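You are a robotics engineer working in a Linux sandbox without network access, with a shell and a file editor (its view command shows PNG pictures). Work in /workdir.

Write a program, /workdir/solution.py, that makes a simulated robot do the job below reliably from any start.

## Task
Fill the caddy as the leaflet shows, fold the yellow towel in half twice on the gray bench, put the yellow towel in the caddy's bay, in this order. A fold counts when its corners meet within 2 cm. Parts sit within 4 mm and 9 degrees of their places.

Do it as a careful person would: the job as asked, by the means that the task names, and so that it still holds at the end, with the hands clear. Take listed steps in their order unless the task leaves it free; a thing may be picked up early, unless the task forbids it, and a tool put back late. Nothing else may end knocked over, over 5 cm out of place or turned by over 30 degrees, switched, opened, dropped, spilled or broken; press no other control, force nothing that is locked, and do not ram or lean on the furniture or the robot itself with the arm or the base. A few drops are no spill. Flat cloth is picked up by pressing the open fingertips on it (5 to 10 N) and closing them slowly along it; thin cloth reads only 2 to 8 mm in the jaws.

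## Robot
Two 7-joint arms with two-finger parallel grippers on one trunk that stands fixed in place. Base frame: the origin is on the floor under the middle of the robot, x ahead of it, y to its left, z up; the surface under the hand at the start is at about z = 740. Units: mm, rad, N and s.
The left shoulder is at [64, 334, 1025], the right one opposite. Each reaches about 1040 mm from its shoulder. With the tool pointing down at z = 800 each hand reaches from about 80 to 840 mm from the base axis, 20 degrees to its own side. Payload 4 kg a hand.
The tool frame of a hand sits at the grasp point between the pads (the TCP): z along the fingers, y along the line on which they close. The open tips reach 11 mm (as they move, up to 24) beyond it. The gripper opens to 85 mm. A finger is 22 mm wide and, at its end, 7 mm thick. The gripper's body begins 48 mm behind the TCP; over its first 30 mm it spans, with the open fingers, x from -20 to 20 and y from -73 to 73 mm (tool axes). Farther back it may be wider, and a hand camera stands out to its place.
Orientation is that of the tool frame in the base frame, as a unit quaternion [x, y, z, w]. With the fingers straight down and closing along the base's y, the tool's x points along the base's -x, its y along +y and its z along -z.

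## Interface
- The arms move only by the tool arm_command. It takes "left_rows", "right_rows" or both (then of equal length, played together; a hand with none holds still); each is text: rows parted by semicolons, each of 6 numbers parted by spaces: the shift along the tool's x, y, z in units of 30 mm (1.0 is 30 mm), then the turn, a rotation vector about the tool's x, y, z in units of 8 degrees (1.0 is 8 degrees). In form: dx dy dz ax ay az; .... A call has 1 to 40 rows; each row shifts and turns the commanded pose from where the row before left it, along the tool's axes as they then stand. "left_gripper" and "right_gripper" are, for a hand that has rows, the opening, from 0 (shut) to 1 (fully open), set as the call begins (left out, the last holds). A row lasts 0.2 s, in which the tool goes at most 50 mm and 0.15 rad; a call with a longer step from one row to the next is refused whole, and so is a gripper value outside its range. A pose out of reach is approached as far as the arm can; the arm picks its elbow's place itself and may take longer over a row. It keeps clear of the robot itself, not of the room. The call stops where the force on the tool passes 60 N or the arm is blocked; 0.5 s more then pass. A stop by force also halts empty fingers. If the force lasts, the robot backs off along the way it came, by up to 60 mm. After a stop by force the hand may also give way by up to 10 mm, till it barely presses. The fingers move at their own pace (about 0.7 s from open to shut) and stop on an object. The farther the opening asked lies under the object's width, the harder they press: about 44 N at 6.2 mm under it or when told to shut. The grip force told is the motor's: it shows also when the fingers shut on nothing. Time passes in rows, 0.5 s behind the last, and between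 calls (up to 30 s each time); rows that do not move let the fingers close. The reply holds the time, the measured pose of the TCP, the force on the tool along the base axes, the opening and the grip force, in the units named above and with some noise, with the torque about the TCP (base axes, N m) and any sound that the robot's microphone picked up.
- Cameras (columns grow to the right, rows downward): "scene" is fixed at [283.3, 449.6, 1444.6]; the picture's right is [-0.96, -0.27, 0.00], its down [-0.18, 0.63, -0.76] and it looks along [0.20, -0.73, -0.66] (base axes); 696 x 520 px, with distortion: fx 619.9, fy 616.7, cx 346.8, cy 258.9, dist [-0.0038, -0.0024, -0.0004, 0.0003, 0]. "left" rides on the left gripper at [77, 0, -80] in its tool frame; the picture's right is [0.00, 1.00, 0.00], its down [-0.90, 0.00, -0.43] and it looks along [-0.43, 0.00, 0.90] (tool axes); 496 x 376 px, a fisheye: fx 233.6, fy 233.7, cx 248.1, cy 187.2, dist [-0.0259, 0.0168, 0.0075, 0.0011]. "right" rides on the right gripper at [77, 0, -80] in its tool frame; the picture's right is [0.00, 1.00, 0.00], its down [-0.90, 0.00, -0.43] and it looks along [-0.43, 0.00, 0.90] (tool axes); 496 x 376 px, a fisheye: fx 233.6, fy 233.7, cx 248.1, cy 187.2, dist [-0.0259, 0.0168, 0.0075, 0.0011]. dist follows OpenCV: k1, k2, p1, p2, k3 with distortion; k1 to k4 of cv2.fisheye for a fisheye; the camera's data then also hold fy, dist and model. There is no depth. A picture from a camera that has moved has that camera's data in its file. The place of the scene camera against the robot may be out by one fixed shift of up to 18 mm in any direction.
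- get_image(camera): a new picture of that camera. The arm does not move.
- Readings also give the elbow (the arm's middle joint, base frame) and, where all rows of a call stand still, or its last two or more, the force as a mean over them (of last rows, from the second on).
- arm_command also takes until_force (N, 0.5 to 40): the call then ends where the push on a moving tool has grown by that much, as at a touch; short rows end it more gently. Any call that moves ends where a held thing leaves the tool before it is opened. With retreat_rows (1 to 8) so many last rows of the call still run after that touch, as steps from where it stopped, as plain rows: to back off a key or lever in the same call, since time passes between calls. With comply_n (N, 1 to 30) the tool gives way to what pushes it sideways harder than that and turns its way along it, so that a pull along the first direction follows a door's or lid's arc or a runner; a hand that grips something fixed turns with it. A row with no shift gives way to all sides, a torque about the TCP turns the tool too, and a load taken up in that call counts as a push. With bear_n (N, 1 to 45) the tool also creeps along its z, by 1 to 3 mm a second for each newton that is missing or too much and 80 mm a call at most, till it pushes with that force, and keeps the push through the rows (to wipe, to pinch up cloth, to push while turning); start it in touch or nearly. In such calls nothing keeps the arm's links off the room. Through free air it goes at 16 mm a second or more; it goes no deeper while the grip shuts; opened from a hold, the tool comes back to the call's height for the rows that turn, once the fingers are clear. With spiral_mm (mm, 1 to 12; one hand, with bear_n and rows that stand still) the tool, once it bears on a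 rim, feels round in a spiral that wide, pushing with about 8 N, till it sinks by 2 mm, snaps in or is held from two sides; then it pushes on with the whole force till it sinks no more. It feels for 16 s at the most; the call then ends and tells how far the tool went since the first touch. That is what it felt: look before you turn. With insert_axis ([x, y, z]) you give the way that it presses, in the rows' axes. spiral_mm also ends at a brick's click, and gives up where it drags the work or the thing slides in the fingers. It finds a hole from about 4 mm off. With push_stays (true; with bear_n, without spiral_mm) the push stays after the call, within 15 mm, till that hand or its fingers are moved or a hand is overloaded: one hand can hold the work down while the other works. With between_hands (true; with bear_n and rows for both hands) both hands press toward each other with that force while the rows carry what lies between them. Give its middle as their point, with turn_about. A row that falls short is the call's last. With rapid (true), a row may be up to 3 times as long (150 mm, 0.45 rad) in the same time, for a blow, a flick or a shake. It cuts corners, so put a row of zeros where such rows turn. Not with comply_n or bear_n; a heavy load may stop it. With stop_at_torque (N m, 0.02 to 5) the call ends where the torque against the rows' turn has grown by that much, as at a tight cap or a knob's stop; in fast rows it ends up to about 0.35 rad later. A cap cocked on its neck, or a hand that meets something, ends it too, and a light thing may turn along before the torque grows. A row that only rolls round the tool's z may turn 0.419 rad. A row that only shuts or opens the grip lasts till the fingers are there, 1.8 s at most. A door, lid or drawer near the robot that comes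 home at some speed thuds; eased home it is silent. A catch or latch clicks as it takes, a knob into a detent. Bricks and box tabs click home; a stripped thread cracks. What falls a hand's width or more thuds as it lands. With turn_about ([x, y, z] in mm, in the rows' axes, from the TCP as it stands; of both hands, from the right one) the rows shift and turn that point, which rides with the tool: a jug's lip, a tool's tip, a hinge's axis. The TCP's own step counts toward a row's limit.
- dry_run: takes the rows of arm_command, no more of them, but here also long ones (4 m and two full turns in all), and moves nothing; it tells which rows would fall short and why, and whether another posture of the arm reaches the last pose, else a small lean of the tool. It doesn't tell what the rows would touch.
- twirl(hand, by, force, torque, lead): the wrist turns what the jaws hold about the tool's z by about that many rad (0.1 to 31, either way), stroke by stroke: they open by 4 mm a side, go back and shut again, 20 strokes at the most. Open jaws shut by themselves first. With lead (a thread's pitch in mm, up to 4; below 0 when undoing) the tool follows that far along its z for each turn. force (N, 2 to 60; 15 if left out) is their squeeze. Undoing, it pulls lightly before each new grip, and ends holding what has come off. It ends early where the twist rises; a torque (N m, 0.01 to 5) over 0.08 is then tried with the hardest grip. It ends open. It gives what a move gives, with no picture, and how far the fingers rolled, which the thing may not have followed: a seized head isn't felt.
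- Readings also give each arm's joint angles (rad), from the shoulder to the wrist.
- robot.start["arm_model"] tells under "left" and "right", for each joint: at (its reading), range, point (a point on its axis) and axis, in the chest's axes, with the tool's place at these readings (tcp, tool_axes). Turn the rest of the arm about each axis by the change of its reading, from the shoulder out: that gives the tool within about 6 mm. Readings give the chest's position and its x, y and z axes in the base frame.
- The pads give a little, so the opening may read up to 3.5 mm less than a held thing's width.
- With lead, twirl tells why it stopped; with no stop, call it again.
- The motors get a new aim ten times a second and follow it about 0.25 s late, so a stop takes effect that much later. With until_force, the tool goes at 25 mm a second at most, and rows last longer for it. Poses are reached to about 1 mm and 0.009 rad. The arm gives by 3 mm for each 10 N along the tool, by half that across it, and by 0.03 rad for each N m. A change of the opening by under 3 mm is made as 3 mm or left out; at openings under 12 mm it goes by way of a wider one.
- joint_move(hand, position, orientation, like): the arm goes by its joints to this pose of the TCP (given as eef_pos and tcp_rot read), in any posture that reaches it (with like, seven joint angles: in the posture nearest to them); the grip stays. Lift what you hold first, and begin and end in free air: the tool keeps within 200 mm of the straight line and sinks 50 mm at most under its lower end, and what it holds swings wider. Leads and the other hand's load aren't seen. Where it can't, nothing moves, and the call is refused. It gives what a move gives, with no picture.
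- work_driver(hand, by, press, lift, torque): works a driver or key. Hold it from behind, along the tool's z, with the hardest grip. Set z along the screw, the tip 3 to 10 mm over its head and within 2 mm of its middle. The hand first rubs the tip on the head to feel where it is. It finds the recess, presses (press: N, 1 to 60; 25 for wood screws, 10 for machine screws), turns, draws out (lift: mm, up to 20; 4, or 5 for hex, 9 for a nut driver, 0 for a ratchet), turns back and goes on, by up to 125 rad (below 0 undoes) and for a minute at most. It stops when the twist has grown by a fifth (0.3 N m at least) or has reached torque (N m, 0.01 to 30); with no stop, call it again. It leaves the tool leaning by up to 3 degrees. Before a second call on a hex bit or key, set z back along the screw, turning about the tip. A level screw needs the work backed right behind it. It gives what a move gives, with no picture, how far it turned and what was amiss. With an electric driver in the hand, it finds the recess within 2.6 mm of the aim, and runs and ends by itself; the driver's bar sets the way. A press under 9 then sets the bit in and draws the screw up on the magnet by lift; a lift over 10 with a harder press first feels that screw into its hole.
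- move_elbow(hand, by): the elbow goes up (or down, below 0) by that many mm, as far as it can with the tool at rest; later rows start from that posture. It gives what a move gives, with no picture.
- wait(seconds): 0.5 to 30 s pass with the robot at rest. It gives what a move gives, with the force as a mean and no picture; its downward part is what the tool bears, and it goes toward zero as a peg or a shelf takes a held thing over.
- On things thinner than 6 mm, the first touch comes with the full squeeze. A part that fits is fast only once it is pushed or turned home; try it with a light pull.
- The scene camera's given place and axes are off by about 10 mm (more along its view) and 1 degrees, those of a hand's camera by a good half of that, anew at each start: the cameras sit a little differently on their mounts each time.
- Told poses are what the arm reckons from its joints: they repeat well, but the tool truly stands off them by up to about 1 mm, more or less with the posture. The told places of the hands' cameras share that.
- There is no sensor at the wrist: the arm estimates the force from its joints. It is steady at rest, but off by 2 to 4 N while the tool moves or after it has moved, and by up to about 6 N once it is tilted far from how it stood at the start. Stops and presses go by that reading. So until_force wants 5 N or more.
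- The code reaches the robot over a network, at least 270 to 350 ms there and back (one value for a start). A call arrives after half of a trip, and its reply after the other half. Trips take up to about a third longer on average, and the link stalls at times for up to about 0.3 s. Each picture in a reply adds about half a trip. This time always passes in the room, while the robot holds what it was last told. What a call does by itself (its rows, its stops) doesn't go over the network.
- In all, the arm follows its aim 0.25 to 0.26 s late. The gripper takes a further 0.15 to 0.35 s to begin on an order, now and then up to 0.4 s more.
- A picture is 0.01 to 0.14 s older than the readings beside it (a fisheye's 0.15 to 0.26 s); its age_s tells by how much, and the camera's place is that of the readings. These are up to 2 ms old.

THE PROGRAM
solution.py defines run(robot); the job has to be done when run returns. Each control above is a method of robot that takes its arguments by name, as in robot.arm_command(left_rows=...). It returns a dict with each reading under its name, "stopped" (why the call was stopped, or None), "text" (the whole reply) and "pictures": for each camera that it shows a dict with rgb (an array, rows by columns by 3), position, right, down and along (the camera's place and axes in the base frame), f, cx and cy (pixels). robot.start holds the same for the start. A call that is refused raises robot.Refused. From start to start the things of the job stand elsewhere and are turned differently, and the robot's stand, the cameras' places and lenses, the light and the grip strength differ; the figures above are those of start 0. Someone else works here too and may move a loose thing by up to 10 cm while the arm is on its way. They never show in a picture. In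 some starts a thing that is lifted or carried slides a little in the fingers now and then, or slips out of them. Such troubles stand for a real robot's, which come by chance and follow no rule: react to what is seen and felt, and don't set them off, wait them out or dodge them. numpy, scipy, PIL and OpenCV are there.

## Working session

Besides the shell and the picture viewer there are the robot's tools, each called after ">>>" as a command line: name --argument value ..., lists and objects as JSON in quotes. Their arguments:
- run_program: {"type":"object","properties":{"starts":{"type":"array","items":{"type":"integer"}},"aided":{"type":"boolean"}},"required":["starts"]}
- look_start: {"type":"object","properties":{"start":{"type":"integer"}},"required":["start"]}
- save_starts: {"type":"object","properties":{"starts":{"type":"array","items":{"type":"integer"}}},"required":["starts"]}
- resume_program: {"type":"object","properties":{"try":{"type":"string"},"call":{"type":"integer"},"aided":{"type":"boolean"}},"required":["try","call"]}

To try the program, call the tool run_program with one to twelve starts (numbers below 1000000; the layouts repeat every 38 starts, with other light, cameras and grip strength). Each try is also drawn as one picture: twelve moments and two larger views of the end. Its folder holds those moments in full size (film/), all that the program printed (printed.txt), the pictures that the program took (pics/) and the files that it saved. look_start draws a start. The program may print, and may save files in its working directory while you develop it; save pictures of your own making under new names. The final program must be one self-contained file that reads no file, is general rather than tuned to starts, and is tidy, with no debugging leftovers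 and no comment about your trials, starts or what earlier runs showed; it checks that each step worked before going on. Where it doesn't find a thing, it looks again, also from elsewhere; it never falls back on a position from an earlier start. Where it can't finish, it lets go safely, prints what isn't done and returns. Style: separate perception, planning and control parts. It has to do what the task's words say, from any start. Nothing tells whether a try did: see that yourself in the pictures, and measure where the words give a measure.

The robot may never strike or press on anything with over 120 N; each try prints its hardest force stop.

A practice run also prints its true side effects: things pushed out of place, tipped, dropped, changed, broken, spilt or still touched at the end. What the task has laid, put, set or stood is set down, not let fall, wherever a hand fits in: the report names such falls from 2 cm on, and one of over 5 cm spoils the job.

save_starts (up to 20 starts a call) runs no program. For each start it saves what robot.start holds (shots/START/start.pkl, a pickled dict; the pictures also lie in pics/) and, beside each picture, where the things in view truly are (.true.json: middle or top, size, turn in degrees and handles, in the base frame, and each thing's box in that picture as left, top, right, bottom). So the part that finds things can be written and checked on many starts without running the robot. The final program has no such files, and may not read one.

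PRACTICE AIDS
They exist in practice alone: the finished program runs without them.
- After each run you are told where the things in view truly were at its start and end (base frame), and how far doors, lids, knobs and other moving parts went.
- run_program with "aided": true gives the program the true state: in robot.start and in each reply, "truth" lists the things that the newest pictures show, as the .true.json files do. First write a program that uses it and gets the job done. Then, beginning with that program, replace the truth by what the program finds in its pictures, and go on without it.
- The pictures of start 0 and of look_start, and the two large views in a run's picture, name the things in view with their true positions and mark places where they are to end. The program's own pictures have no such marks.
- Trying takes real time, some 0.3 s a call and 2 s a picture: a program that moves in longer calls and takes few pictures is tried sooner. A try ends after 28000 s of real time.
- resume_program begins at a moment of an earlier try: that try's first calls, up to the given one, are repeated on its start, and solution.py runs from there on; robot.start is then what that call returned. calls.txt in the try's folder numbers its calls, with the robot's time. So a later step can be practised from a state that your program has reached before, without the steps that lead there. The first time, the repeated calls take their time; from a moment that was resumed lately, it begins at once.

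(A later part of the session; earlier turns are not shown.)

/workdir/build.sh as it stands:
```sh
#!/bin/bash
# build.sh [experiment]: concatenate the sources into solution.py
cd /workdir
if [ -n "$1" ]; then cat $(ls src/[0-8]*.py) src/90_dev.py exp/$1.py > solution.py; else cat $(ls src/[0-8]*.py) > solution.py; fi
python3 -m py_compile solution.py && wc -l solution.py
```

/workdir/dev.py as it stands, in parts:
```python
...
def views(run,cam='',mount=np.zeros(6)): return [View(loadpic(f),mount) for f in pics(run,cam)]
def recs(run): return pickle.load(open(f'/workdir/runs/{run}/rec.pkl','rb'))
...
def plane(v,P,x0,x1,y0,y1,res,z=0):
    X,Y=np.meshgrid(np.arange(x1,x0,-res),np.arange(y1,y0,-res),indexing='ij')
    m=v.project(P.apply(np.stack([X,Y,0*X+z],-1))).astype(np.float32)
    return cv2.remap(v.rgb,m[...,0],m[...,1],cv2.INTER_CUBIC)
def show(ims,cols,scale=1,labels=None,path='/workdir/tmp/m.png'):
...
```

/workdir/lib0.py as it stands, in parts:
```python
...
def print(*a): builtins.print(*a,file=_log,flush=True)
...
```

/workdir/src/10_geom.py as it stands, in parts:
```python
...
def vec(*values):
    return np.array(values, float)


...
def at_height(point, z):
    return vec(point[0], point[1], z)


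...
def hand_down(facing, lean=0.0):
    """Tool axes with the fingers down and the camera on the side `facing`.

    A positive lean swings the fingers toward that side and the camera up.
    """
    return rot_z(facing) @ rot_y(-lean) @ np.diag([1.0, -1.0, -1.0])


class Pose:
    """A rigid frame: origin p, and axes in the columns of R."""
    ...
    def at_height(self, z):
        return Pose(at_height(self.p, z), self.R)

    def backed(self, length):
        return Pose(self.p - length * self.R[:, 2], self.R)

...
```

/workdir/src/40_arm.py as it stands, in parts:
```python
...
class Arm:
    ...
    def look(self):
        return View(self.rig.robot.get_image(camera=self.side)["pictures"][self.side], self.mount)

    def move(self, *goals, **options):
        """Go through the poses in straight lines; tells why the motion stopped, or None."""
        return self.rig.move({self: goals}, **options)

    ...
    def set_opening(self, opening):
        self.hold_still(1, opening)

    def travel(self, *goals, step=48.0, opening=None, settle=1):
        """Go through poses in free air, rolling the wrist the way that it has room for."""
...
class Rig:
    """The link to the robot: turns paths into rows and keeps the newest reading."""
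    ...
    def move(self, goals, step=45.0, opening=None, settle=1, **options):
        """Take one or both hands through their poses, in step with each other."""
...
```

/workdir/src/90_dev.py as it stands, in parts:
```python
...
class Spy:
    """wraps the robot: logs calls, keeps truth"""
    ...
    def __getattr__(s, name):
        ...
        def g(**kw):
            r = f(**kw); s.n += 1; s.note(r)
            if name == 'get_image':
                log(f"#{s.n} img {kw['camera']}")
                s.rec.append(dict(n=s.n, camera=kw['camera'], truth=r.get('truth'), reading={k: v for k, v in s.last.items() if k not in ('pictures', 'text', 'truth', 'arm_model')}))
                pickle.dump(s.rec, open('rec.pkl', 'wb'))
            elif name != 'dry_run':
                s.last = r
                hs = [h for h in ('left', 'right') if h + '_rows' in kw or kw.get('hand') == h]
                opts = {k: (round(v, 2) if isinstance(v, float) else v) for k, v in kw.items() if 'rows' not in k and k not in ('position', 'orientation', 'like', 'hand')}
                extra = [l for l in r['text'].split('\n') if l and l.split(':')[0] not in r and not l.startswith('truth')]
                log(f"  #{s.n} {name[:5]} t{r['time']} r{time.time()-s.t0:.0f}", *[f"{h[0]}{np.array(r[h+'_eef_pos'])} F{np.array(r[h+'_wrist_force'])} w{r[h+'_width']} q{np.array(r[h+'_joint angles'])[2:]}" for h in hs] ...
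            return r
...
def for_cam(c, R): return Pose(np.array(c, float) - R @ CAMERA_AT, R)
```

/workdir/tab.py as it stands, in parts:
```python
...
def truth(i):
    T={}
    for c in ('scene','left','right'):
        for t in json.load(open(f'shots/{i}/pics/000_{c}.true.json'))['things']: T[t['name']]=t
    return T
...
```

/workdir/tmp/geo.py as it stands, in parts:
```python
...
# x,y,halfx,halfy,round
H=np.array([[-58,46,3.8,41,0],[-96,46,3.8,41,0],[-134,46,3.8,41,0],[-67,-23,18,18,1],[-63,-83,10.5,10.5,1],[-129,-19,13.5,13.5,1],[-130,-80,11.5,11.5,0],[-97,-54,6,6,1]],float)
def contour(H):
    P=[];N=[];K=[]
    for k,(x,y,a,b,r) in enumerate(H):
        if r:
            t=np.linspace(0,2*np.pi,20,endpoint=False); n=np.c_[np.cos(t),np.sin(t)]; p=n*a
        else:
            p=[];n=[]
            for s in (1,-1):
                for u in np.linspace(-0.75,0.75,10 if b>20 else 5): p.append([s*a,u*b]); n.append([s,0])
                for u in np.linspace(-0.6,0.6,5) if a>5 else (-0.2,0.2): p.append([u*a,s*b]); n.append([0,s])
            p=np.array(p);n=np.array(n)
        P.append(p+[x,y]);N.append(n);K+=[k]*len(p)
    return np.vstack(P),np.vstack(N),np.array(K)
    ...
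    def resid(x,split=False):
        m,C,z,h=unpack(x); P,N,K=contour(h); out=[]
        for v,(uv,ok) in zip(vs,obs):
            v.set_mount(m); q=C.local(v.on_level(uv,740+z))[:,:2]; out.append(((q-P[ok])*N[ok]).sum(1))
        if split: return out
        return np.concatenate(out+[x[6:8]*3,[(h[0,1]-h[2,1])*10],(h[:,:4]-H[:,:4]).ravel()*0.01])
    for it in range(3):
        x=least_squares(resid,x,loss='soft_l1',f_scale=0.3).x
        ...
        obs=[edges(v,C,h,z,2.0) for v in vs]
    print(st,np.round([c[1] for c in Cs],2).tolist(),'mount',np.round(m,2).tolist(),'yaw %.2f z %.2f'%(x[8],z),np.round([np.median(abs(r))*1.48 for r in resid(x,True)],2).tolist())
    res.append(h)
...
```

```bash
cd /workdir; sed -i 's/10 if b>20 else 5/10 if k<3 else 5/; s/if a>5 else (-0.2,0.2)/if k>=3 else (-0.2,0.2)/' tmp/geo.py; python3 tmp/geo.py
```

```text
0 [0.8399999737739563, 0.7799999713897705, 0.7900000214576721, 0.6600000262260437, 0.8299999833106995, 0.7900000214576721] mount [-0.35, 2.77, -12.19, -0.04, -0.29, -0.38] yaw 0.51 z 20.68 [0.38, 0.39, 0.38, 0.26, 0.35, 0.35]
2 [0.8399999737739563, 0.8199999928474426, 0.8500000238418579, 0.800000011920929, 0.8500000238418579, 0.8399999737739563] mount [-1.0, -5.63, -5.25, -0.61, 0.55, 0.27] yaw -0.01 z 20.10 [0.31, 0.38, 0.33, 0.22, 0.36, 0.35]
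4 [0.7799999713897705, 0.7300000190734863, 0.699999988079071, 0.6700000166893005, 0.7699999809265137, 0.7200000286102295] mount [-4.73, 0.64, 13.89, 0.05, 0.55, -0.94] yaw 1.11 z 20.48 [0.35, 0.33, 0.29, 0.19, 0.38, 0.32]
8 [0.8700000047683716, 0.8600000143051147, 0.8700000047683716, 0.8500000238418579, 0.8600000143051147, 0.8700000047683716] mount [5.08, -5.73, -5.36, 0.02, 0.23, 0.77] yaw -0.69 z 20.50 [0.31, 0.39, 0.3, 0.2, 0.35, 0.39]
9 [0.8500000238418579, 0.8600000143051147, 0.8399999737739563, 0.8500000238418579, 0.8299999833106995, 0.8399999737739563] mount [-1.98, -2.17, 2.47, -0.25, 0.19, 0.3] yaw -0.29 z 21.36 [0.34, 0.38, 0.26, 0.22, 0.32, 0.29]
13 [0.8299999833106995, 0.8199999928474426, 0.7900000214576721, 0.8199999928474426, 0.8199999928474426, 0.8199999928474426] mount [-8.02, 0.66, 5.43, 0.1, 0.08, -1.08] yaw 0.89 z 21.69 [0.39, 0.35, 0.44, 0.3, 0.35, 0.3]
18 [0.8700000047683716, 0.8500000238418579, 0.8600000143051147, 0.8199999928474426, 0.8799999952316284, 0.8700000047683716] mount [2.77, -0.65, -4.47, 0.08, -0.16, 0.86] yaw -0.51 z 20.65 [0.37, 0.41, 0.33, 0.25, 0.34, 0.39]
21 [0.8500000238418579, 0.8299999833106995, 0.8500000238418579, 0.7900000214576721, 0.8500000238418579, 0.8299999833106995] mount [-3.4, 1.21, -4.96, -0.38, 0.14, -0.89] yaw 0.09 z 20.59 [0.38, 0.31, 0.38, 0.26, 0.29, 0.35]
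26 [0.8500000238418579, 0.8500000238418579, 0.8299999833106995, 0.8399999737739563, 0.8600000143051147, 0.8500000238418579] mount [2.4, 2.98, 0.64, -0.22, 0.92, 0.06] yaw 0.59 z 20.51 [0.32, 0.34, 0.31, 0.25, 0.34, 0.31]
29 [0.8399999737739563, 0.8600000143051147, 0.8399999737739563, 0.8500000238418579, 0.8500000238418579, 0.8500000238418579] mount [1.84, -1.82, 4.38, -0.41, 0.27, -0.35] yaw -0.03 z 20.47 [0.35, 0.25, 0.28, 0.2, 0.32, 0.32]
30 [0.8399999737739563, 0.8600000143051147, 0.8500000238418579, 0.8399999737739563, 0.8399999737739563, 0.8399999737739563] mount [-2.71, -2.72, 2.72, -0.04, 0.04, 0.48] yaw -0.71 z 20.33 [0.41, 0.29, 0.27, 0.23, 0.4, 0.29]
31 [0.7599999904632568, 0.7300000190734863, 0.7300000190734863, 0.6899999976158142, 0.7400000095367432, 0.7300000190734863] mount [0.55, -2.87, 9.82, 0.28, 0.33, -1.32] yaw 0.39 z 21.19 [0.3, 0.35, 0.21, 0.19, 0.37, 0.23]
[[ -54.76   48.88    3.66   40.27    0.  ]
 [ -94.27   48.19    4.11   40.77    0.  ]
 [-133.89   48.88    3.7    40.36    0.  ]
 [ -64.61  -20.82   18.77   18.      1.  ]
 [ -59.72  -82.59   10.78   10.5     1.  ]
 [-128.49  -16.79   13.81   13.5     1.  ]
 [-128.34  -79.63   11.68   11.7     0.  ]
 [ -95.57  -52.73    5.76    6.      1.  ]]
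[[0.65 0.16 0.62 0.16 0.15 0.12 0.71 0.14]
 [1.35 1.81 1.35 0.83 0.9  0.83 0.9  0.87]]
[0.62 0.92]
```

```bash
cd /workdir; python3 - <<'E'
s=open('tmp/geo.py').read()
a=s.index('H=np.array'); b=s.index('\n',a)
s=s[:a]+'H=np.array([[-55,49,3.8,41,0],[-94.5,49,3.8,41,0],[-134,49,3.8,41,0],[-64.6,-20.8,18.7,18,1],[-59.7,-82.6,10.8,10.5,1],[-128.5,-16.8,13.8,13.5,1],[-128.3,-79.6,11.7,11.7,0],[-95.6,-52.7,5.8,6,1]],float)'+s[b:]
s=s.replace('z=25.','z=20.5').replace("np.round([c[1] for c in Cs],2).tolist(),","'%.2f'%min(c[1] for c in Cs),").replace('range(3)','range(4)')
s+='''
P,N,K=contour(h)
for r,(uv,ok) in zip(resid(x,True),obs): print(np.array([r[K[ok]==k].mean() for k in range(8)]),np.linalg.lstsq(N[ok],r,rcond=None)[0])
'''
open('tmp/geo.py','w').write(s)
E
python3 tmp/geo.py
```

```text
0 0.67 mount [-0.46, 2.82, -12.64, -0.06, -0.27, -0.37] yaw 0.41 z 20.68 [0.37, 0.43, 0.36, 0.27, 0.31, 0.33]
2 0.88 mount [-1.02, -5.64, -5.25, -0.62, 0.55, 0.3] yaw -0.04 z 20.11 [0.33, 0.39, 0.33, 0.22, 0.35, 0.35]
4 0.70 mount [-4.66, 0.66, 13.97, 0.06, 0.53, -0.95] yaw 1.19 z 20.54 [0.3, 0.32, 0.3, 0.21, 0.37, 0.34]
8 0.91 mount [5.09, -5.73, -5.37, 0.02, 0.23, 0.77] yaw -0.69 z 20.50 [0.32, 0.38, 0.29, 0.2, 0.37, 0.37]
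9 0.88 mount [-2.02, -2.15, 2.36, -0.25, 0.2, 0.3] yaw -0.27 z 21.37 [0.35, 0.38, 0.25, 0.22, 0.3, 0.27]
13 0.83 mount [-8.07, 0.66, 5.3, 0.09, 0.08, -1.04] yaw 0.91 z 21.66 [0.39, 0.32, 0.45, 0.28, 0.36, 0.32]
18 0.89 mount [2.74, -0.67, -4.45, 0.08, -0.16, 0.87] yaw -0.53 z 20.65 [0.36, 0.39, 0.33, 0.24, 0.33, 0.39]
21 0.83 mount [-3.42, 1.24, -5.05, -0.38, 0.15, -0.91] yaw 0.10 z 20.59 [0.39, 0.33, 0.36, 0.26, 0.31, 0.34]
26 0.89 mount [2.4, 2.99, 0.65, -0.22, 0.91, 0.07] yaw 0.58 z 20.52 [0.31, 0.32, 0.3, 0.25, 0.34, 0.3]
29 0.87 mount [1.77, -1.77, 4.08, -0.43, 0.35, -0.55] yaw 0.17 z 20.49 [0.32, 0.25, 0.23, 0.2, 0.34, 0.32]
30 0.87 mount [-2.8, -2.64, 2.74, -0.03, 0.11, 0.34] yaw -0.51 z 20.29 [0.41, 0.28, 0.3, 0.23, 0.34, 0.29]
31 0.72 mount [0.38, -2.65, 9.16, 0.28, 0.44, -1.52] yaw 0.62 z 21.08 [0.34, 0.37, 0.26, 0.2, 0.31, 0.2]
[[ -54.58   50.01    3.81   40.69    0.  ]
 [ -94.26   50.28    4.11   40.85    0.  ]
 [-134.22   50.01    4.01   40.98    0.  ]
 [ -64.6   -20.75   18.78   18.      1.  ]
 [ -59.7   -82.56   10.79   10.5     1.  ]
 [-128.51  -16.71   13.82   13.5     1.  ]
 [-128.37  -79.6    11.68   11.71    0.  ]
 [ -95.58  -52.68    5.77    6.      1.  ]]
[[0.13 0.17 0.17 0.13 0.12 0.13 0.67 0.13]
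 [0.97 0.53 0.97 0.43 0.49 0.47 0.5  0.48]]
[0.63 1.11]
[ 0.06  0.06  0.09  0.04  0.01 -0.14 -0.12  0.02] [0.03 0.08]
[ 0.09  0.21  0.26  0.06  0.19  0.08  0.05 -0.07] [-0.05  0.07]
[-0.03  0.03 -0.02  0.01  0.13  0.08  0.08  0.03] [ 0.03 -0.03]
[-0.21 -0.01 -0.07 -0.16  0.04  0.03  0.16  0.12] [-0.01 -0.04]
[-0.05 -0.27 -0.33  0.   -0.15 -0.05 -0.15 -0.07] [ 0.02 -0.03]
[ 0.15  0.15  0.16  0.14 -0.04  0.14 -0.07  0.09] [-0.06 -0.04]
```

```bash
cd /workdir; python3 - <<'E'
from dev import *
ims=[];L=[]
for i in (0,2,4,8,9,13,18,21,26,29,30,31):
    vs=views(f'011_start{i}'); ims.append(vs[1].rgb[:330,30:466]); L.append(i)
show(ims,4,0.85,L)
E
```

```text
(no output)
```

View /workdir/tmp/m.png

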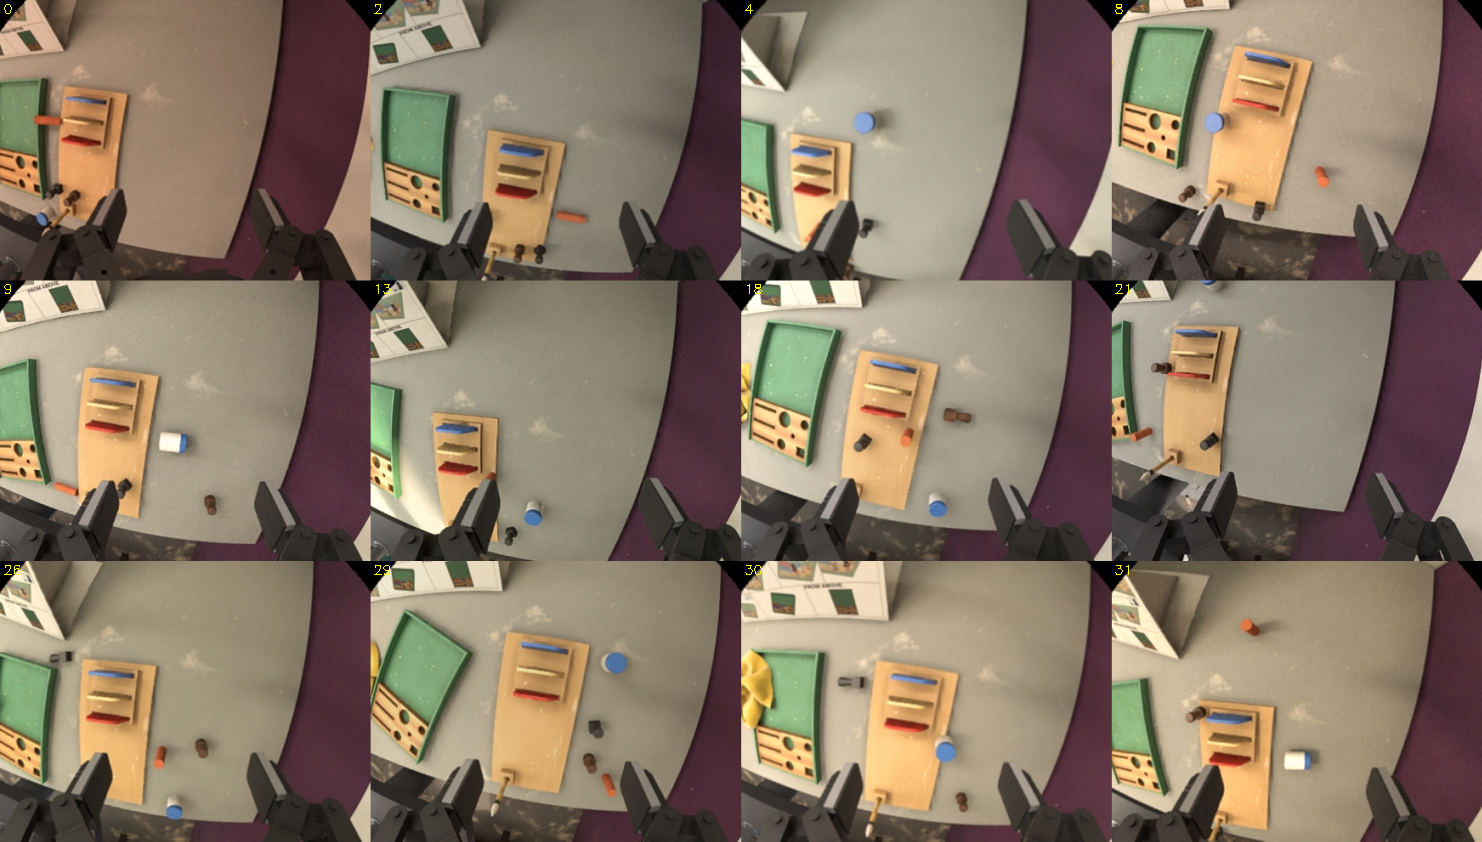

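```bash
cd /workdir; cat > exp/prof.py <<'E'
def run(robot):
    spy = Spy(robot); rig = Rig(spy); L, R = rig.left, rig.right
    S = vec(520, -230, 930)
    L.travel(for_cam(S + [0, 150, -10], hand_down(-90, 115)))
    R.travel(for_cam([520, -600, 1130], hand_down(0))); R.look()
    for name, f, w, h in (('red rib', -90, 30, 46), ('slip jar', 0, 60, 42), ('texture roller', 0, 45, 56), ('round stamp', 0, 45, 44), ('square stamp', 15, 45, 44), ('slip brush', 0, 40, 105)):
        t = spy.truth[name]; p = at_height(t['centre'], t['foot_top_z'][0] + h); G = Pose(p, hand_down(f))
        R.travel(G.at_height(1000), G.backed(90), opening=w); R.look()
        R.move(G, step=25, settle=2); R.look()
        R.set_opening(0); R.look()
        R.move(G.at_height(1000), step=30); R.look()
        R.travel(Pose(S + [0, 0, h - 40], hand_down(-90)), settle=2); L.look()
        R.travel(Pose(S + [0, 0, h - 40], hand_down(0)), settle=2); L.look()
        R.travel(G.at_height(1000), G.backed(30)); R.move(G.backed(-1), step=10, until_force=6)
        R.set_opening(w); R.move(G.at_height(1000))
E
./build.sh prof
```

```text
408 solution.py
```

>>> run_program --starts '[29]' --aided true

```text
start 29: the program crashed; ended at 5 s after 1 calls; force stops 0; side effects: none; picture: runs/012_start29/film.png
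truly, at the start (base frame, mm): green caddy middle [567.0, -318.0, 755.0], turned -116.0 degrees; bamboo rib middle [645.0, -627.0, 776.0], turned -90.0 degrees; blue rib middle [688.0, -627.0, 776.0], turned -90.0 degrees; red rib middle [602.0, -628.0, 776.0], turned -90.0 degrees; slip jar middle [687.0, -754.0, 765.0], turned 57.0 degrees; texture roller middle [440.0, -809.0, 773.0], turned -88.0 degrees; round stamp middle [481.0, -757.0, 766.0], turned -131.0 degrees; square stamp middle [556.0, -750.0, 766.0], turned 15.0 degrees; slip brush middle [412.0, -589.0, 819.0], turned -90.0 degrees; yellow towel middle [582.0, -112.0, 758.0], its own corners [[531.0, -104.0, 741.0], [510.0, -28.0, 764.0], [615.0, -115.0, 741.0], [567.0, -177.0, 742.0]], 24% lying open; gray bench top [735.0, -320.0, 740.0], turned -90.0 degrees; caddy's bay top [617.0, -341.0, 746.0], turned -116.0 degrees; drying board middle [547.0, -628.0, 754.0], turned -90.0 degrees
truly, at the end (base frame, mm): green caddy middle [567.0, -318.0, 755.0], turned -116.0 degrees; bamboo rib middle [645.0, -627.0, 776.0], turned -90.0 degrees; blue rib middle [688.0, -627.0, 776.0], turned -90.0 degrees; red rib middle [602.0, -628.0, 776.0], turned -90.0 degrees; slip jar middle [687.0, -754.0, 765.0], turned 57.0 degrees; texture roller middle [440.0, -809.0, 773.0], turned -88.0 degrees; round stamp middle [481.0, -757.0, 766.0], turned -131.0 degrees; square stamp middle [556.0, -750.0, 766.0], turned 15.0 degrees; slip brush middle [412.0, -589.0, 819.0], turned -90.0 degrees; yellow towel middle [582.0, -112.0, 758.0], its own corners [[531.0, -104.0, 741.0], [510.0, -28.0, 764.0], [615.0, -115.0, 741.0], [567.0, -177.0, 742.0]], 24% lying open; gray bench top [735.0, -320.0, 740.0],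 turned -90.0 degrees; caddy's bay top [617.0, -341.0, 746.0], turned -116.0 degrees; drying board middle [547.0, -628.0, 754.0], turned -90.0 degrees; throwing kit leaflet middle [891.0, -307.0, 873.0], turned -89.0 degrees
Traceback (most recent call last):
  File "solution.py", line 397, in run
    L.travel(for_cam(S + [0, 150, -10], hand_down(-90, 115)))
    ~~~~~~~~^^^^^^^^^^^^^^^^^^^^^^^^^^^^^^^^^^^^^^^^^^^^^^^^^
  File "solution.py", line 299, in travel
    raise Trouble(f"the {self.side} arm was stopped on its way: {stopped}")
<run_path>.Trouble: the left arm was stopped on its way: stopped in row 20 (left hand): the arm was blocked; the commanded pose is now the measured one
```

```bash
cd /workdir; grep -v img runs/012_start29/log.txt | grep "opening\|gripper': 0.0\|until" | cut -c1-220;  python3 - <<'E'
from dev import *
vs=views('012_start29','left'); rs=[r for r in recs('012_start29') if r['camera']=='left']
ims=[]
for k,(v,r) in enumerate(zip(vs,rs)):
    p=np.array(r['reading']['right_eef_pos']); P=Pose(p,np.array([[0,1,0],[0,0,1],[1,0,0]]))
    h=(46,42,56,44,44,105)[k//2]
    im=plane(v,P,-h-10,-h+(70 if k<10 else 150),-50,50,0.3 if k<10 else 0.6).copy()
    ims.append(np.clip((im/255.)**0.7*255,0,255).astype(np.uint8))
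show(ims,4)
E
```

```text
Traceback (most recent call last):
  File "<stdin>", line 2, in <module>
  File "/workdir/dev.py", line 11, in recs
    def recs(run): return pickle.load(open(f'/workdir/runs/{run}/rec.pkl','rb'))
                                      ~~~~^^^^^^^^^^^^^^^^^^^^^^^^^^^^^^^^^^^^^
FileNotFoundError: [Errno 2] No such file or directory: '/workdir/runs/012_start29/rec.pkl'
```

View /workdir/tmp/m.png

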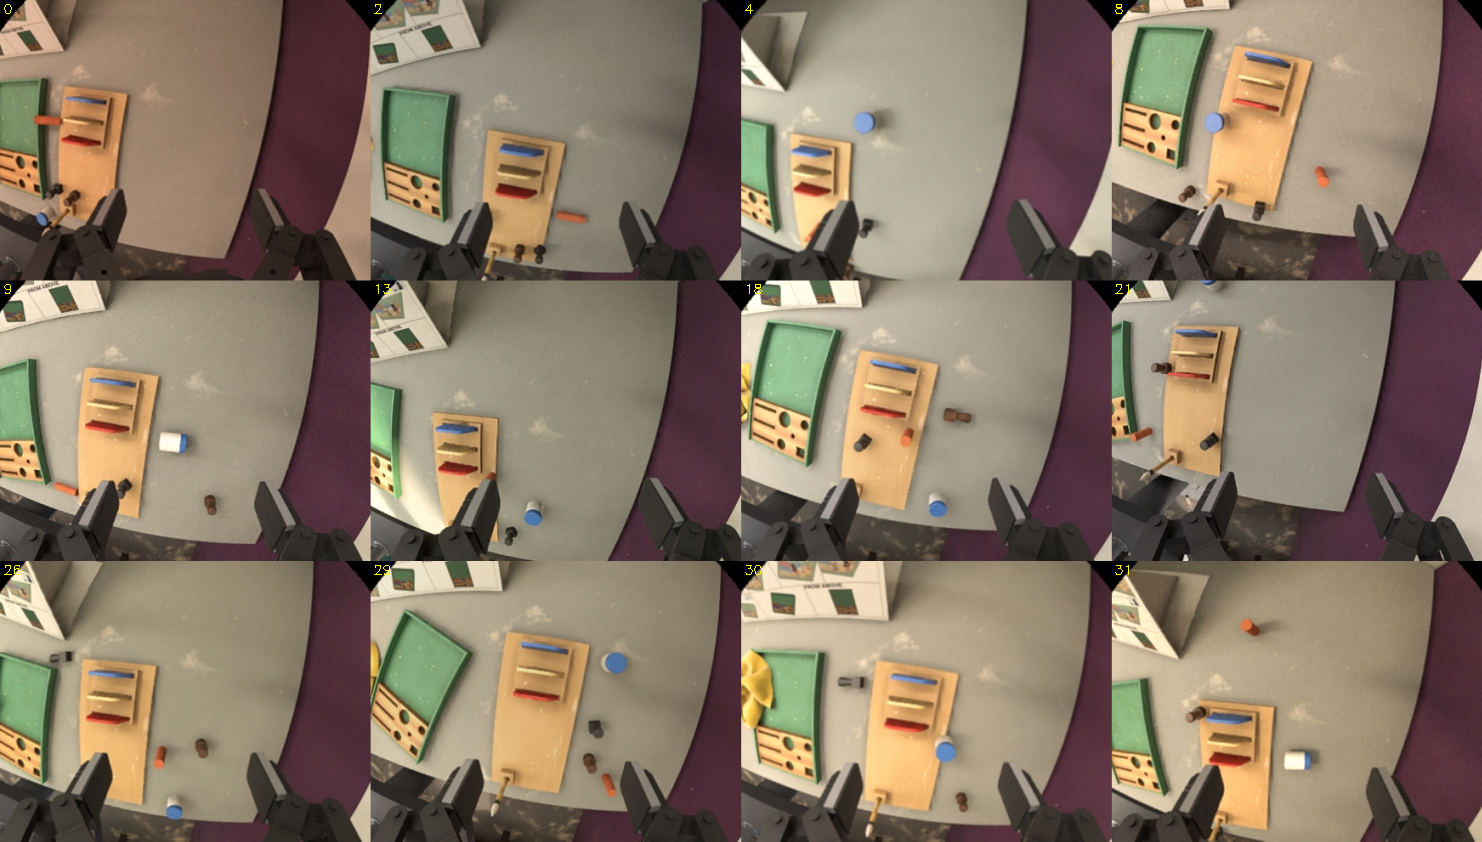

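```bash
cd /workdir; sed -i 's/S = vec(520, -230, 930)/S = vec(520, -230, 960)/; s/for_cam(S + \[0, 150, -10\], hand_down(-90, 115))/for_cam(S + [0, 150, 5], hand_down(-90, 88))/' exp/prof.py; ./build.sh prof; rm tmp/m.png
```

```text
408 solution.py
```

>>> run_program --starts '[29]' --aided true

```text
start 29: the program crashed; ended at 42 s after 21 calls; force stops 0; side effects: none; picture: runs/013_start29/film.png
truly, at the start (base frame, mm): green caddy middle [567.0, -318.0, 755.0], turned -116.0 degrees; bamboo rib middle [645.0, -627.0, 776.0], turned -90.0 degrees; blue rib middle [688.0, -627.0, 776.0], turned -90.0 degrees; red rib middle [602.0, -628.0, 776.0], turned -90.0 degrees; slip jar middle [687.0, -754.0, 765.0], turned 57.0 degrees; texture roller middle [440.0, -809.0, 773.0], turned -88.0 degrees; round stamp middle [481.0, -757.0, 766.0], turned -131.0 degrees; square stamp middle [556.0, -750.0, 766.0], turned 15.0 degrees; slip brush middle [412.0, -589.0, 819.0], turned -90.0 degrees; yellow towel middle [582.0, -112.0, 758.0], its own corners [[531.0, -104.0, 741.0], [510.0, -28.0, 764.0], [615.0, -115.0, 741.0], [567.0, -177.0, 742.0]], 24% lying open; gray bench top [735.0, -320.0, 740.0], turned -90.0 degrees; caddy's bay top [617.0, -341.0, 746.0], turned -116.0 degrees; drying board middle [547.0, -628.0, 754.0], turned -90.0 degrees
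truly, at the end (base frame, mm): green caddy middle [567.0, -318.0, 755.0], turned -116.0 degrees; bamboo rib middle [645.0, -627.0, 776.0], turned -90.0 degrees; blue rib middle [688.0, -627.0, 776.0], turned -90.0 degrees; red rib middle [602.0, -629.0, 776.0], turned -90.0 degrees; slip jar middle [687.0, -754.0, 765.0], turned 57.0 degrees; texture roller middle [440.0, -809.0, 773.0], turned -88.0 degrees; round stamp middle [481.0, -757.0, 766.0], turned -131.0 degrees; square stamp middle [556.0, -750.0, 766.0], turned 15.0 degrees; slip brush middle [412.0, -589.0, 819.0], turned -90.0 degrees; yellow towel middle [582.0, -112.0, 758.0], its own corners [[531.0, -104.0, 741.0], [510.0, -28.0, 764.0], [615.0, -115.0, 741.0], [567.0, -177.0, 742.0]], 24% lying open; gray bench top [735.0, -320.0, 740.0], turned -90.0 degrees; caddy's bay top [617.0, -341.0, 746.0], turned -116.0 degrees; drying board middle [547.0, -628.0, 754.0], turned -90.0 degrees; throwing kit leaflet middle [891.0, -307.0, 873.0], turned -89.0 degrees
Traceback (most recent call last):
  File "solution.py", line 311, in regroup
    self.rig.reading = self.rig.robot.joint_move(
                       ~~~~~~~~~~~~~~~~~~~~~~~~~^
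  File "solution.py", line 378, in g
    r = f(**kw); s.n += 1; s.note(r)
Refused: it found no way there; nothing moved

During handling of the above exception, another exception occurred:

Traceback (most recent call last):
  File "solution.py", line 401, in run
    R.travel(G.at_height(1000), G.backed(90), opening=w); R.look()
    ~~~~~~~~^^^^^^^^^^^^^^^^^^^^^^^^^^^^^^^^^^^^^^^^^^^^
  File "solution.py", line 301, in travel
    self.regroup(goals[-1])
    ~~~~~~~~~~~~^^^^^^^^^^^
  File "solution.py", line 315, in regroup
    raise Trouble(f"the {self.side} arm cannot reach a pose: {refusal}")
<run_path>.Trouble: the right arm cannot reach a pose: it found no way there; nothing moved
```

```bash
cd /workdir; grep -v img runs/013_start29/log.txt | grep "gripper': 0.0\|until" | cut -c1-250;  python3 - <<'E'
from dev import *
vs=views('013_start29','left'); rs=[r for r in recs('013_start29') if r['camera']=='left']
ims=[]
for k,(v,r) in enumerate(zip(vs,rs)):
    p=np.array(r['reading']['right_eef_pos']); P=Pose(p,np.array([[0,1,0],[0,0,1],[1,0,0]]))
    h=(46,42,56,44,44,105)[k//2]
    im=plane(v,P,-h-15,-h+(65 if k<10 else 145),-50,50,0.3 if k<10 else 0.6).copy()
    ims.append(np.clip((im/255.)**0.7*255,0,255).astype(np.uint8))
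show(ims,4)
E
```

```text
  #8 arm_c t18.8 r18 r[ 602.1 -627.6  795.2] F[-0.1  1.6  0.4] w6.1 q[ 0.5  1.1 -0.5  1.1 -0.8] {'right_gripper': 0.0} 
  #17 arm_c t36.1 r42 r[ 602.3 -628.1  800.9] F[-1.4  2.3  1.6] w6.1 q[ 0.5  1.1 -0.5  1.1 -0.8] {'until_force': 6} stopped in row 5 (right hand): the force on the tool changed by as much as was asked; the commanded pose now lies on the row's line, a
```

View /workdir/tmp/m.png

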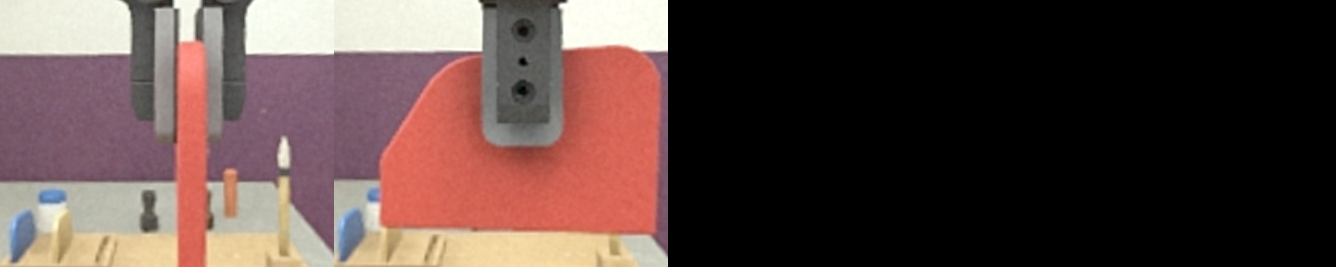

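```bash
cd /workdir; sed -i "s/('red rib', -90, 30, 46), //; s/('square stamp', 15, 45, 44)/('square stamp', -8, 45, 44)/; s/until_force=6/until_force=8/" exp/prof.py; sed -i "s/r\['stopped'\] or ''/(r['stopped'] or '')[:75]/" src/90_dev.py; ./build.sh prof; rm tmp/m.png
```

```text
408 solution.py
```

>>> run_program --starts '[11]' --aided true

```text
start 11: the program crashed; ended at 133 s after 76 calls; force stops 0; side effects: none; picture: runs/014_start11/film.png
truly, at the start (base frame, mm): green caddy middle [601.0, -213.0, 755.0], turned -93.0 degrees; bamboo rib middle [643.0, -480.0, 776.0], turned -90.0 degrees; blue rib middle [686.0, -480.0, 776.0], turned -90.0 degrees; red rib middle [600.0, -480.0, 776.0], turned -90.0 degrees; slip jar middle [349.0, -350.0, 765.0], turned -151.0 degrees; texture roller middle [519.0, -612.0, 773.0], turned -160.0 degrees; round stamp middle [597.0, -619.0, 766.0], turned -36.0 degrees; square stamp middle [494.0, -481.0, 775.0], turned 172.0 degrees; slip brush middle [410.0, -440.0, 819.0], turned -90.0 degrees; yellow towel middle [555.0, 72.0, 759.0], its own corners [[497.0, 51.0, 741.0], [473.0, 141.0, 761.0], [602.0, 75.0, 741.0], [609.0, -24.0, 741.0]], 26% lying open; gray bench top [735.0, -170.0, 740.0], turned -90.0 degrees; caddy's bay top [656.0, -215.0, 746.0], turned -93.0 degrees; drying board middle [545.0, -480.0, 754.0], turned -90.0 degrees
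truly, at the end (base frame, mm): green caddy middle [601.0, -213.0, 755.0], turned -93.0 degrees; bamboo rib middle [643.0, -480.0, 776.0], turned -90.0 degrees; blue rib middle [686.0, -480.0, 776.0], turned -90.0 degrees; red rib middle [600.0, -480.0, 776.0], turned -90.0 degrees; slip jar middle [416.0, -345.0, 765.0], turned -151.0 degrees; texture roller middle [520.0, -612.0, 773.0], turned -160.0 degrees; round stamp middle [598.0, -618.0, 766.0], turned -36.0 degrees; square stamp middle [494.0, -480.0, 775.0], turned 172.0 degrees; slip brush middle [588.0, -189.0, 763.0], turned 86.0 degrees; yellow towel middle [555.0, 72.0, 759.0], its own corners [[497.0, 51.0, 741.0], [473.0, 141.0, 761.0], [602.0, 75.0, 741.0], [609.0, -24.0, 741.0]], 26% lying open; gray bench top [735.0, -170.0, 740.0], turned -90.0 degrees; caddy's bay top [656.0, -215.0, 746.0], turned -93.0 degrees; drying board middle [545.0, -480.0, 754.0], turned -90.0 degrees; throwing kit leaflet middle [902.0, -161.0, 873.0], turned -87.0 degrees
Traceback (most recent call last):
  File "solution.py", line 405, in run
    R.travel(Pose(S + [0, 0, h - 40], hand_down(-90)), settle=2); L.look()
    ~~~~~~~~^^^^^^^^^^^^^^^^^^^^^^^^^^^^^^^^^^^^^^^^^^^^^^^^^^^^
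  File "solution.py", line 299, in travel
    raise Trouble(f"the {self.side} arm was stopped on its way: {stopped}")
<run_path>.Trouble: the right arm was stopped on its way: stopped in row 14 (right hand): the held thing left the tool; the commanded pose is now the measured one
```

```bash
cd /workdir; grep -v img runs/014_start11/log.txt | grep "gripper': 0.0\|until" | cut -c1-200;  python3 - <<'E'
from dev import *
vs=views('014_start11','left'); rs=[r for r in recs('014_start11') if r['camera']=='left']
ims=[]
for k,(v,r) in enumerate(zip(vs,rs)):
    p=np.array(r['reading']['right_eef_pos']); P=Pose(p,np.array([[0,1,0],[0,0,1],[1,0,0]]))
    h=(42,56,44,44,105)[k//2]
    im=plane(v,P,-h-15,-h+(75 if k<8 else 165),*((-35,35) if k<8 else (-70,70)),0.25 if k<8 else 0.5).copy()
    ims.append(np.clip((im/255.)**0.6*255,0,255).astype(np.uint8))
show(ims,5)
E
```

```text
  #8 arm_c t17.8 r18 r[ 349.9 -350.5  782. ] F[-0.1  1.4  1.7] w0.0 q[ 0.1  2.4 -0.2  0.3  0.3] {'right_gripper': 0.0} 
  #17 arm_c t34.4 r39 r[ 349.4 -349.5  780.3] F[0.3 1.9 0.8] w0.0 q[ 0.   2.4 -0.1  0.3  0.2] {'until_force': 8} 
  #24 arm_c t45.8 r50 r[ 518.5 -611.3  796.3] F[ 1.3 -0.5  1. ] w20.1 q[ 0.2  1.5 -0.2  0.8  0.7] {'right_gripper': 0.0} 
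  #33 arm_c t62.8 r76 r[ 519.  -611.9  796.1] F[1.1 1.9 2.4] w20.1 q[ 0.2  1.5 -0.2  0.9  0.7] {'until_force': 8} 
  #40 arm_c t72.7 r86 r[ 597.  -619.2  784.7] F[-0.6  2.3  1.5] w19.7 q[ 0.2  1.2 -0.2  1.   0.6] {'right_gripper': 0.0} 
  #49 arm_c t90.1 r116 r[ 597.6 -618.4  784.7] F[0.7 0.8 4.6] w19.7 q[ 0.3  1.2 -0.3  1.   0.7] {'until_force': 8} 
  #56 arm_c t100.7 r132 r[ 494.8 -481.3  793. ] F[-1.1  1.7  0.6] w19.7 q[ 0.2  1.8 -0.2  0.7  0.4] {'right_gripper': 0.0} 
  #65 arm_c t117.1 r162 r[ 494.4 -480.   793.3] F[0.8 1.3 2.1] w19.7 q[ 0.2  1.8 -0.2  0.7  0.4] {'until_force': 8} 
  #72 arm_c t127.1 r176 r[ 409.2 -439.4  854.8] F[ 2.  -0.2  1. ] w10.9 q[ 0.2  2.1 -0.1  0.7  0.5] {'right_gripper': 0.0} 
```

View /workdir/tmp/m.png

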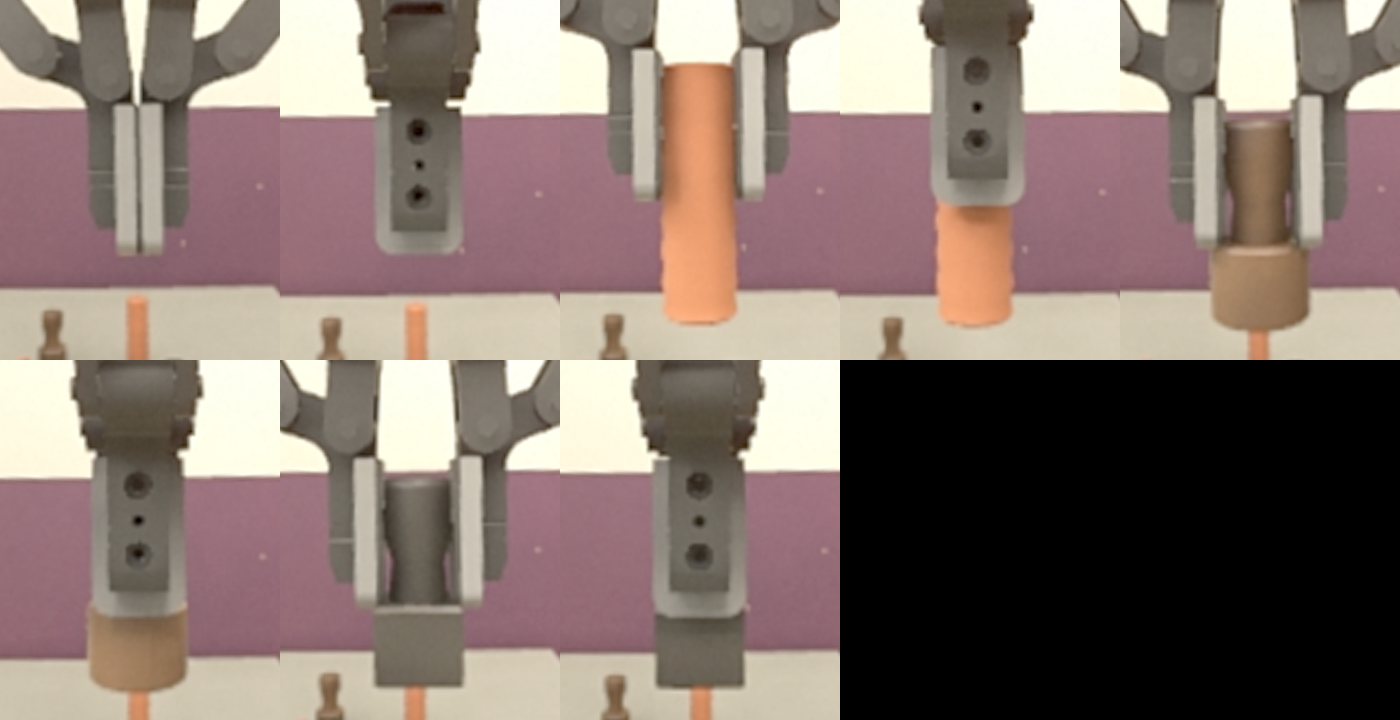

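```bash
cd /workdir; tail -9 runs/014_start11/log.txt | cut -c1-250; python3 - <<'E'
from dev import *
for r in recs('014_start11')[:5]+recs('014_start11')[-4:]:
    print(r['n'],r['camera'],r['reading']['right_eef_pos'],[(t['name'],t['centre'],t['tilt']) for t in r['truth'] if t['name'] in('slip jar','slip brush')])
vs=views('014_start11','right')
show([v.rgb[80:340,100:400] for v in vs[1:3]+vs[5:8]+vs[9:12]+vs[13:21]],5)
E
```

```text
  #68 arm_c t122.6 r168 r[ 410.4 -439.6  943.7] F[-0.2  0.3  1.1] w40.5 q[ 0.3  1.9 -0.1  1.   0.4] {'right_gripper': 0.47} 
#69 img right
  #70 arm_c t125.0 r173 r[ 409.1 -439.3  854.6] F[ 2.  -0.2  1. ] w40.5 q[ 0.2  2.1 -0.1  0.7  0.5]  
#71 img right
  #72 arm_c t127.1 r176 r[ 409.2 -439.4  854.8] F[ 2.  -0.2  1. ] w10.9 q[ 0.2  2.1 -0.1  0.7  0.5] {'right_gripper': 0.0} 
#73 img right
  #74 arm_c t129.5 r181 r[ 410.8 -440.4  999.4] F[ 0.8  0.9 -0.9] w10.9 q[ 0.3  1.8 -0.1  1.2  0.4]  
#75 img right
  #76 arm_c t133.1 r188 r[ 520.8 -230.  1023.9] F[-1.2 -0.7  0.2] w0.0 q[ 0.4  1.4 -0.2  1.3 -1.6]  stopped in row 14 (right hand): the held thing left the tool; the commanded
3 right [443.0, -600.3, 1050.2] [('slip jar', [349.0, -350.0, 765.0], 0), ('slip brush', [410.0, -440.0, 819.0], 0)]
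5 right [348.1, -349.6, 871.4] [('slip jar', [349.0, -350.0, 765.0], 0), ('slip brush', [410.0, -440.0, 819.0], 0)]
7 right [349.8, -350.6, 781.7] [('slip jar', [416.0, -345.0, 765.0], 0), ('slip brush', [410.0, -440.0, 819.0], 0)]
9 right [349.9, -350.5, 782.0] [('slip jar', [416.0, -345.0, 765.0], 0), ('slip brush', [410.0, -440.0, 819.0], 0)]
11 right [349.4, -350.9, 1000.7] [('slip jar', [416.0, -345.0, 765.0], 0), ('slip brush', [410.0, -440.0, 819.0], 0)]
69 right [410.4, -439.6, 943.7] [('slip jar', [416.0, -345.0, 765.0], 0), ('slip brush', [410.0, -440.0, 819.0], 0)]
71 right [409.1, -439.3, 854.6] [('slip jar', [416.0, -345.0, 765.0], 0), ('slip brush', [410.0, -440.0, 819.0], 0)]
73 right [409.2, -439.4, 854.8] [('slip jar', [416.0, -345.0, 765.0], 0), ('slip brush', [410.0, -439.0, 819.0], 0)]
75 right [410.8, -440.4, 999.4] [('slip jar', [416.0, -345.0, 765.0], 0), ('slip brush', [412.0, -440.0, 963.0], 0)]
```

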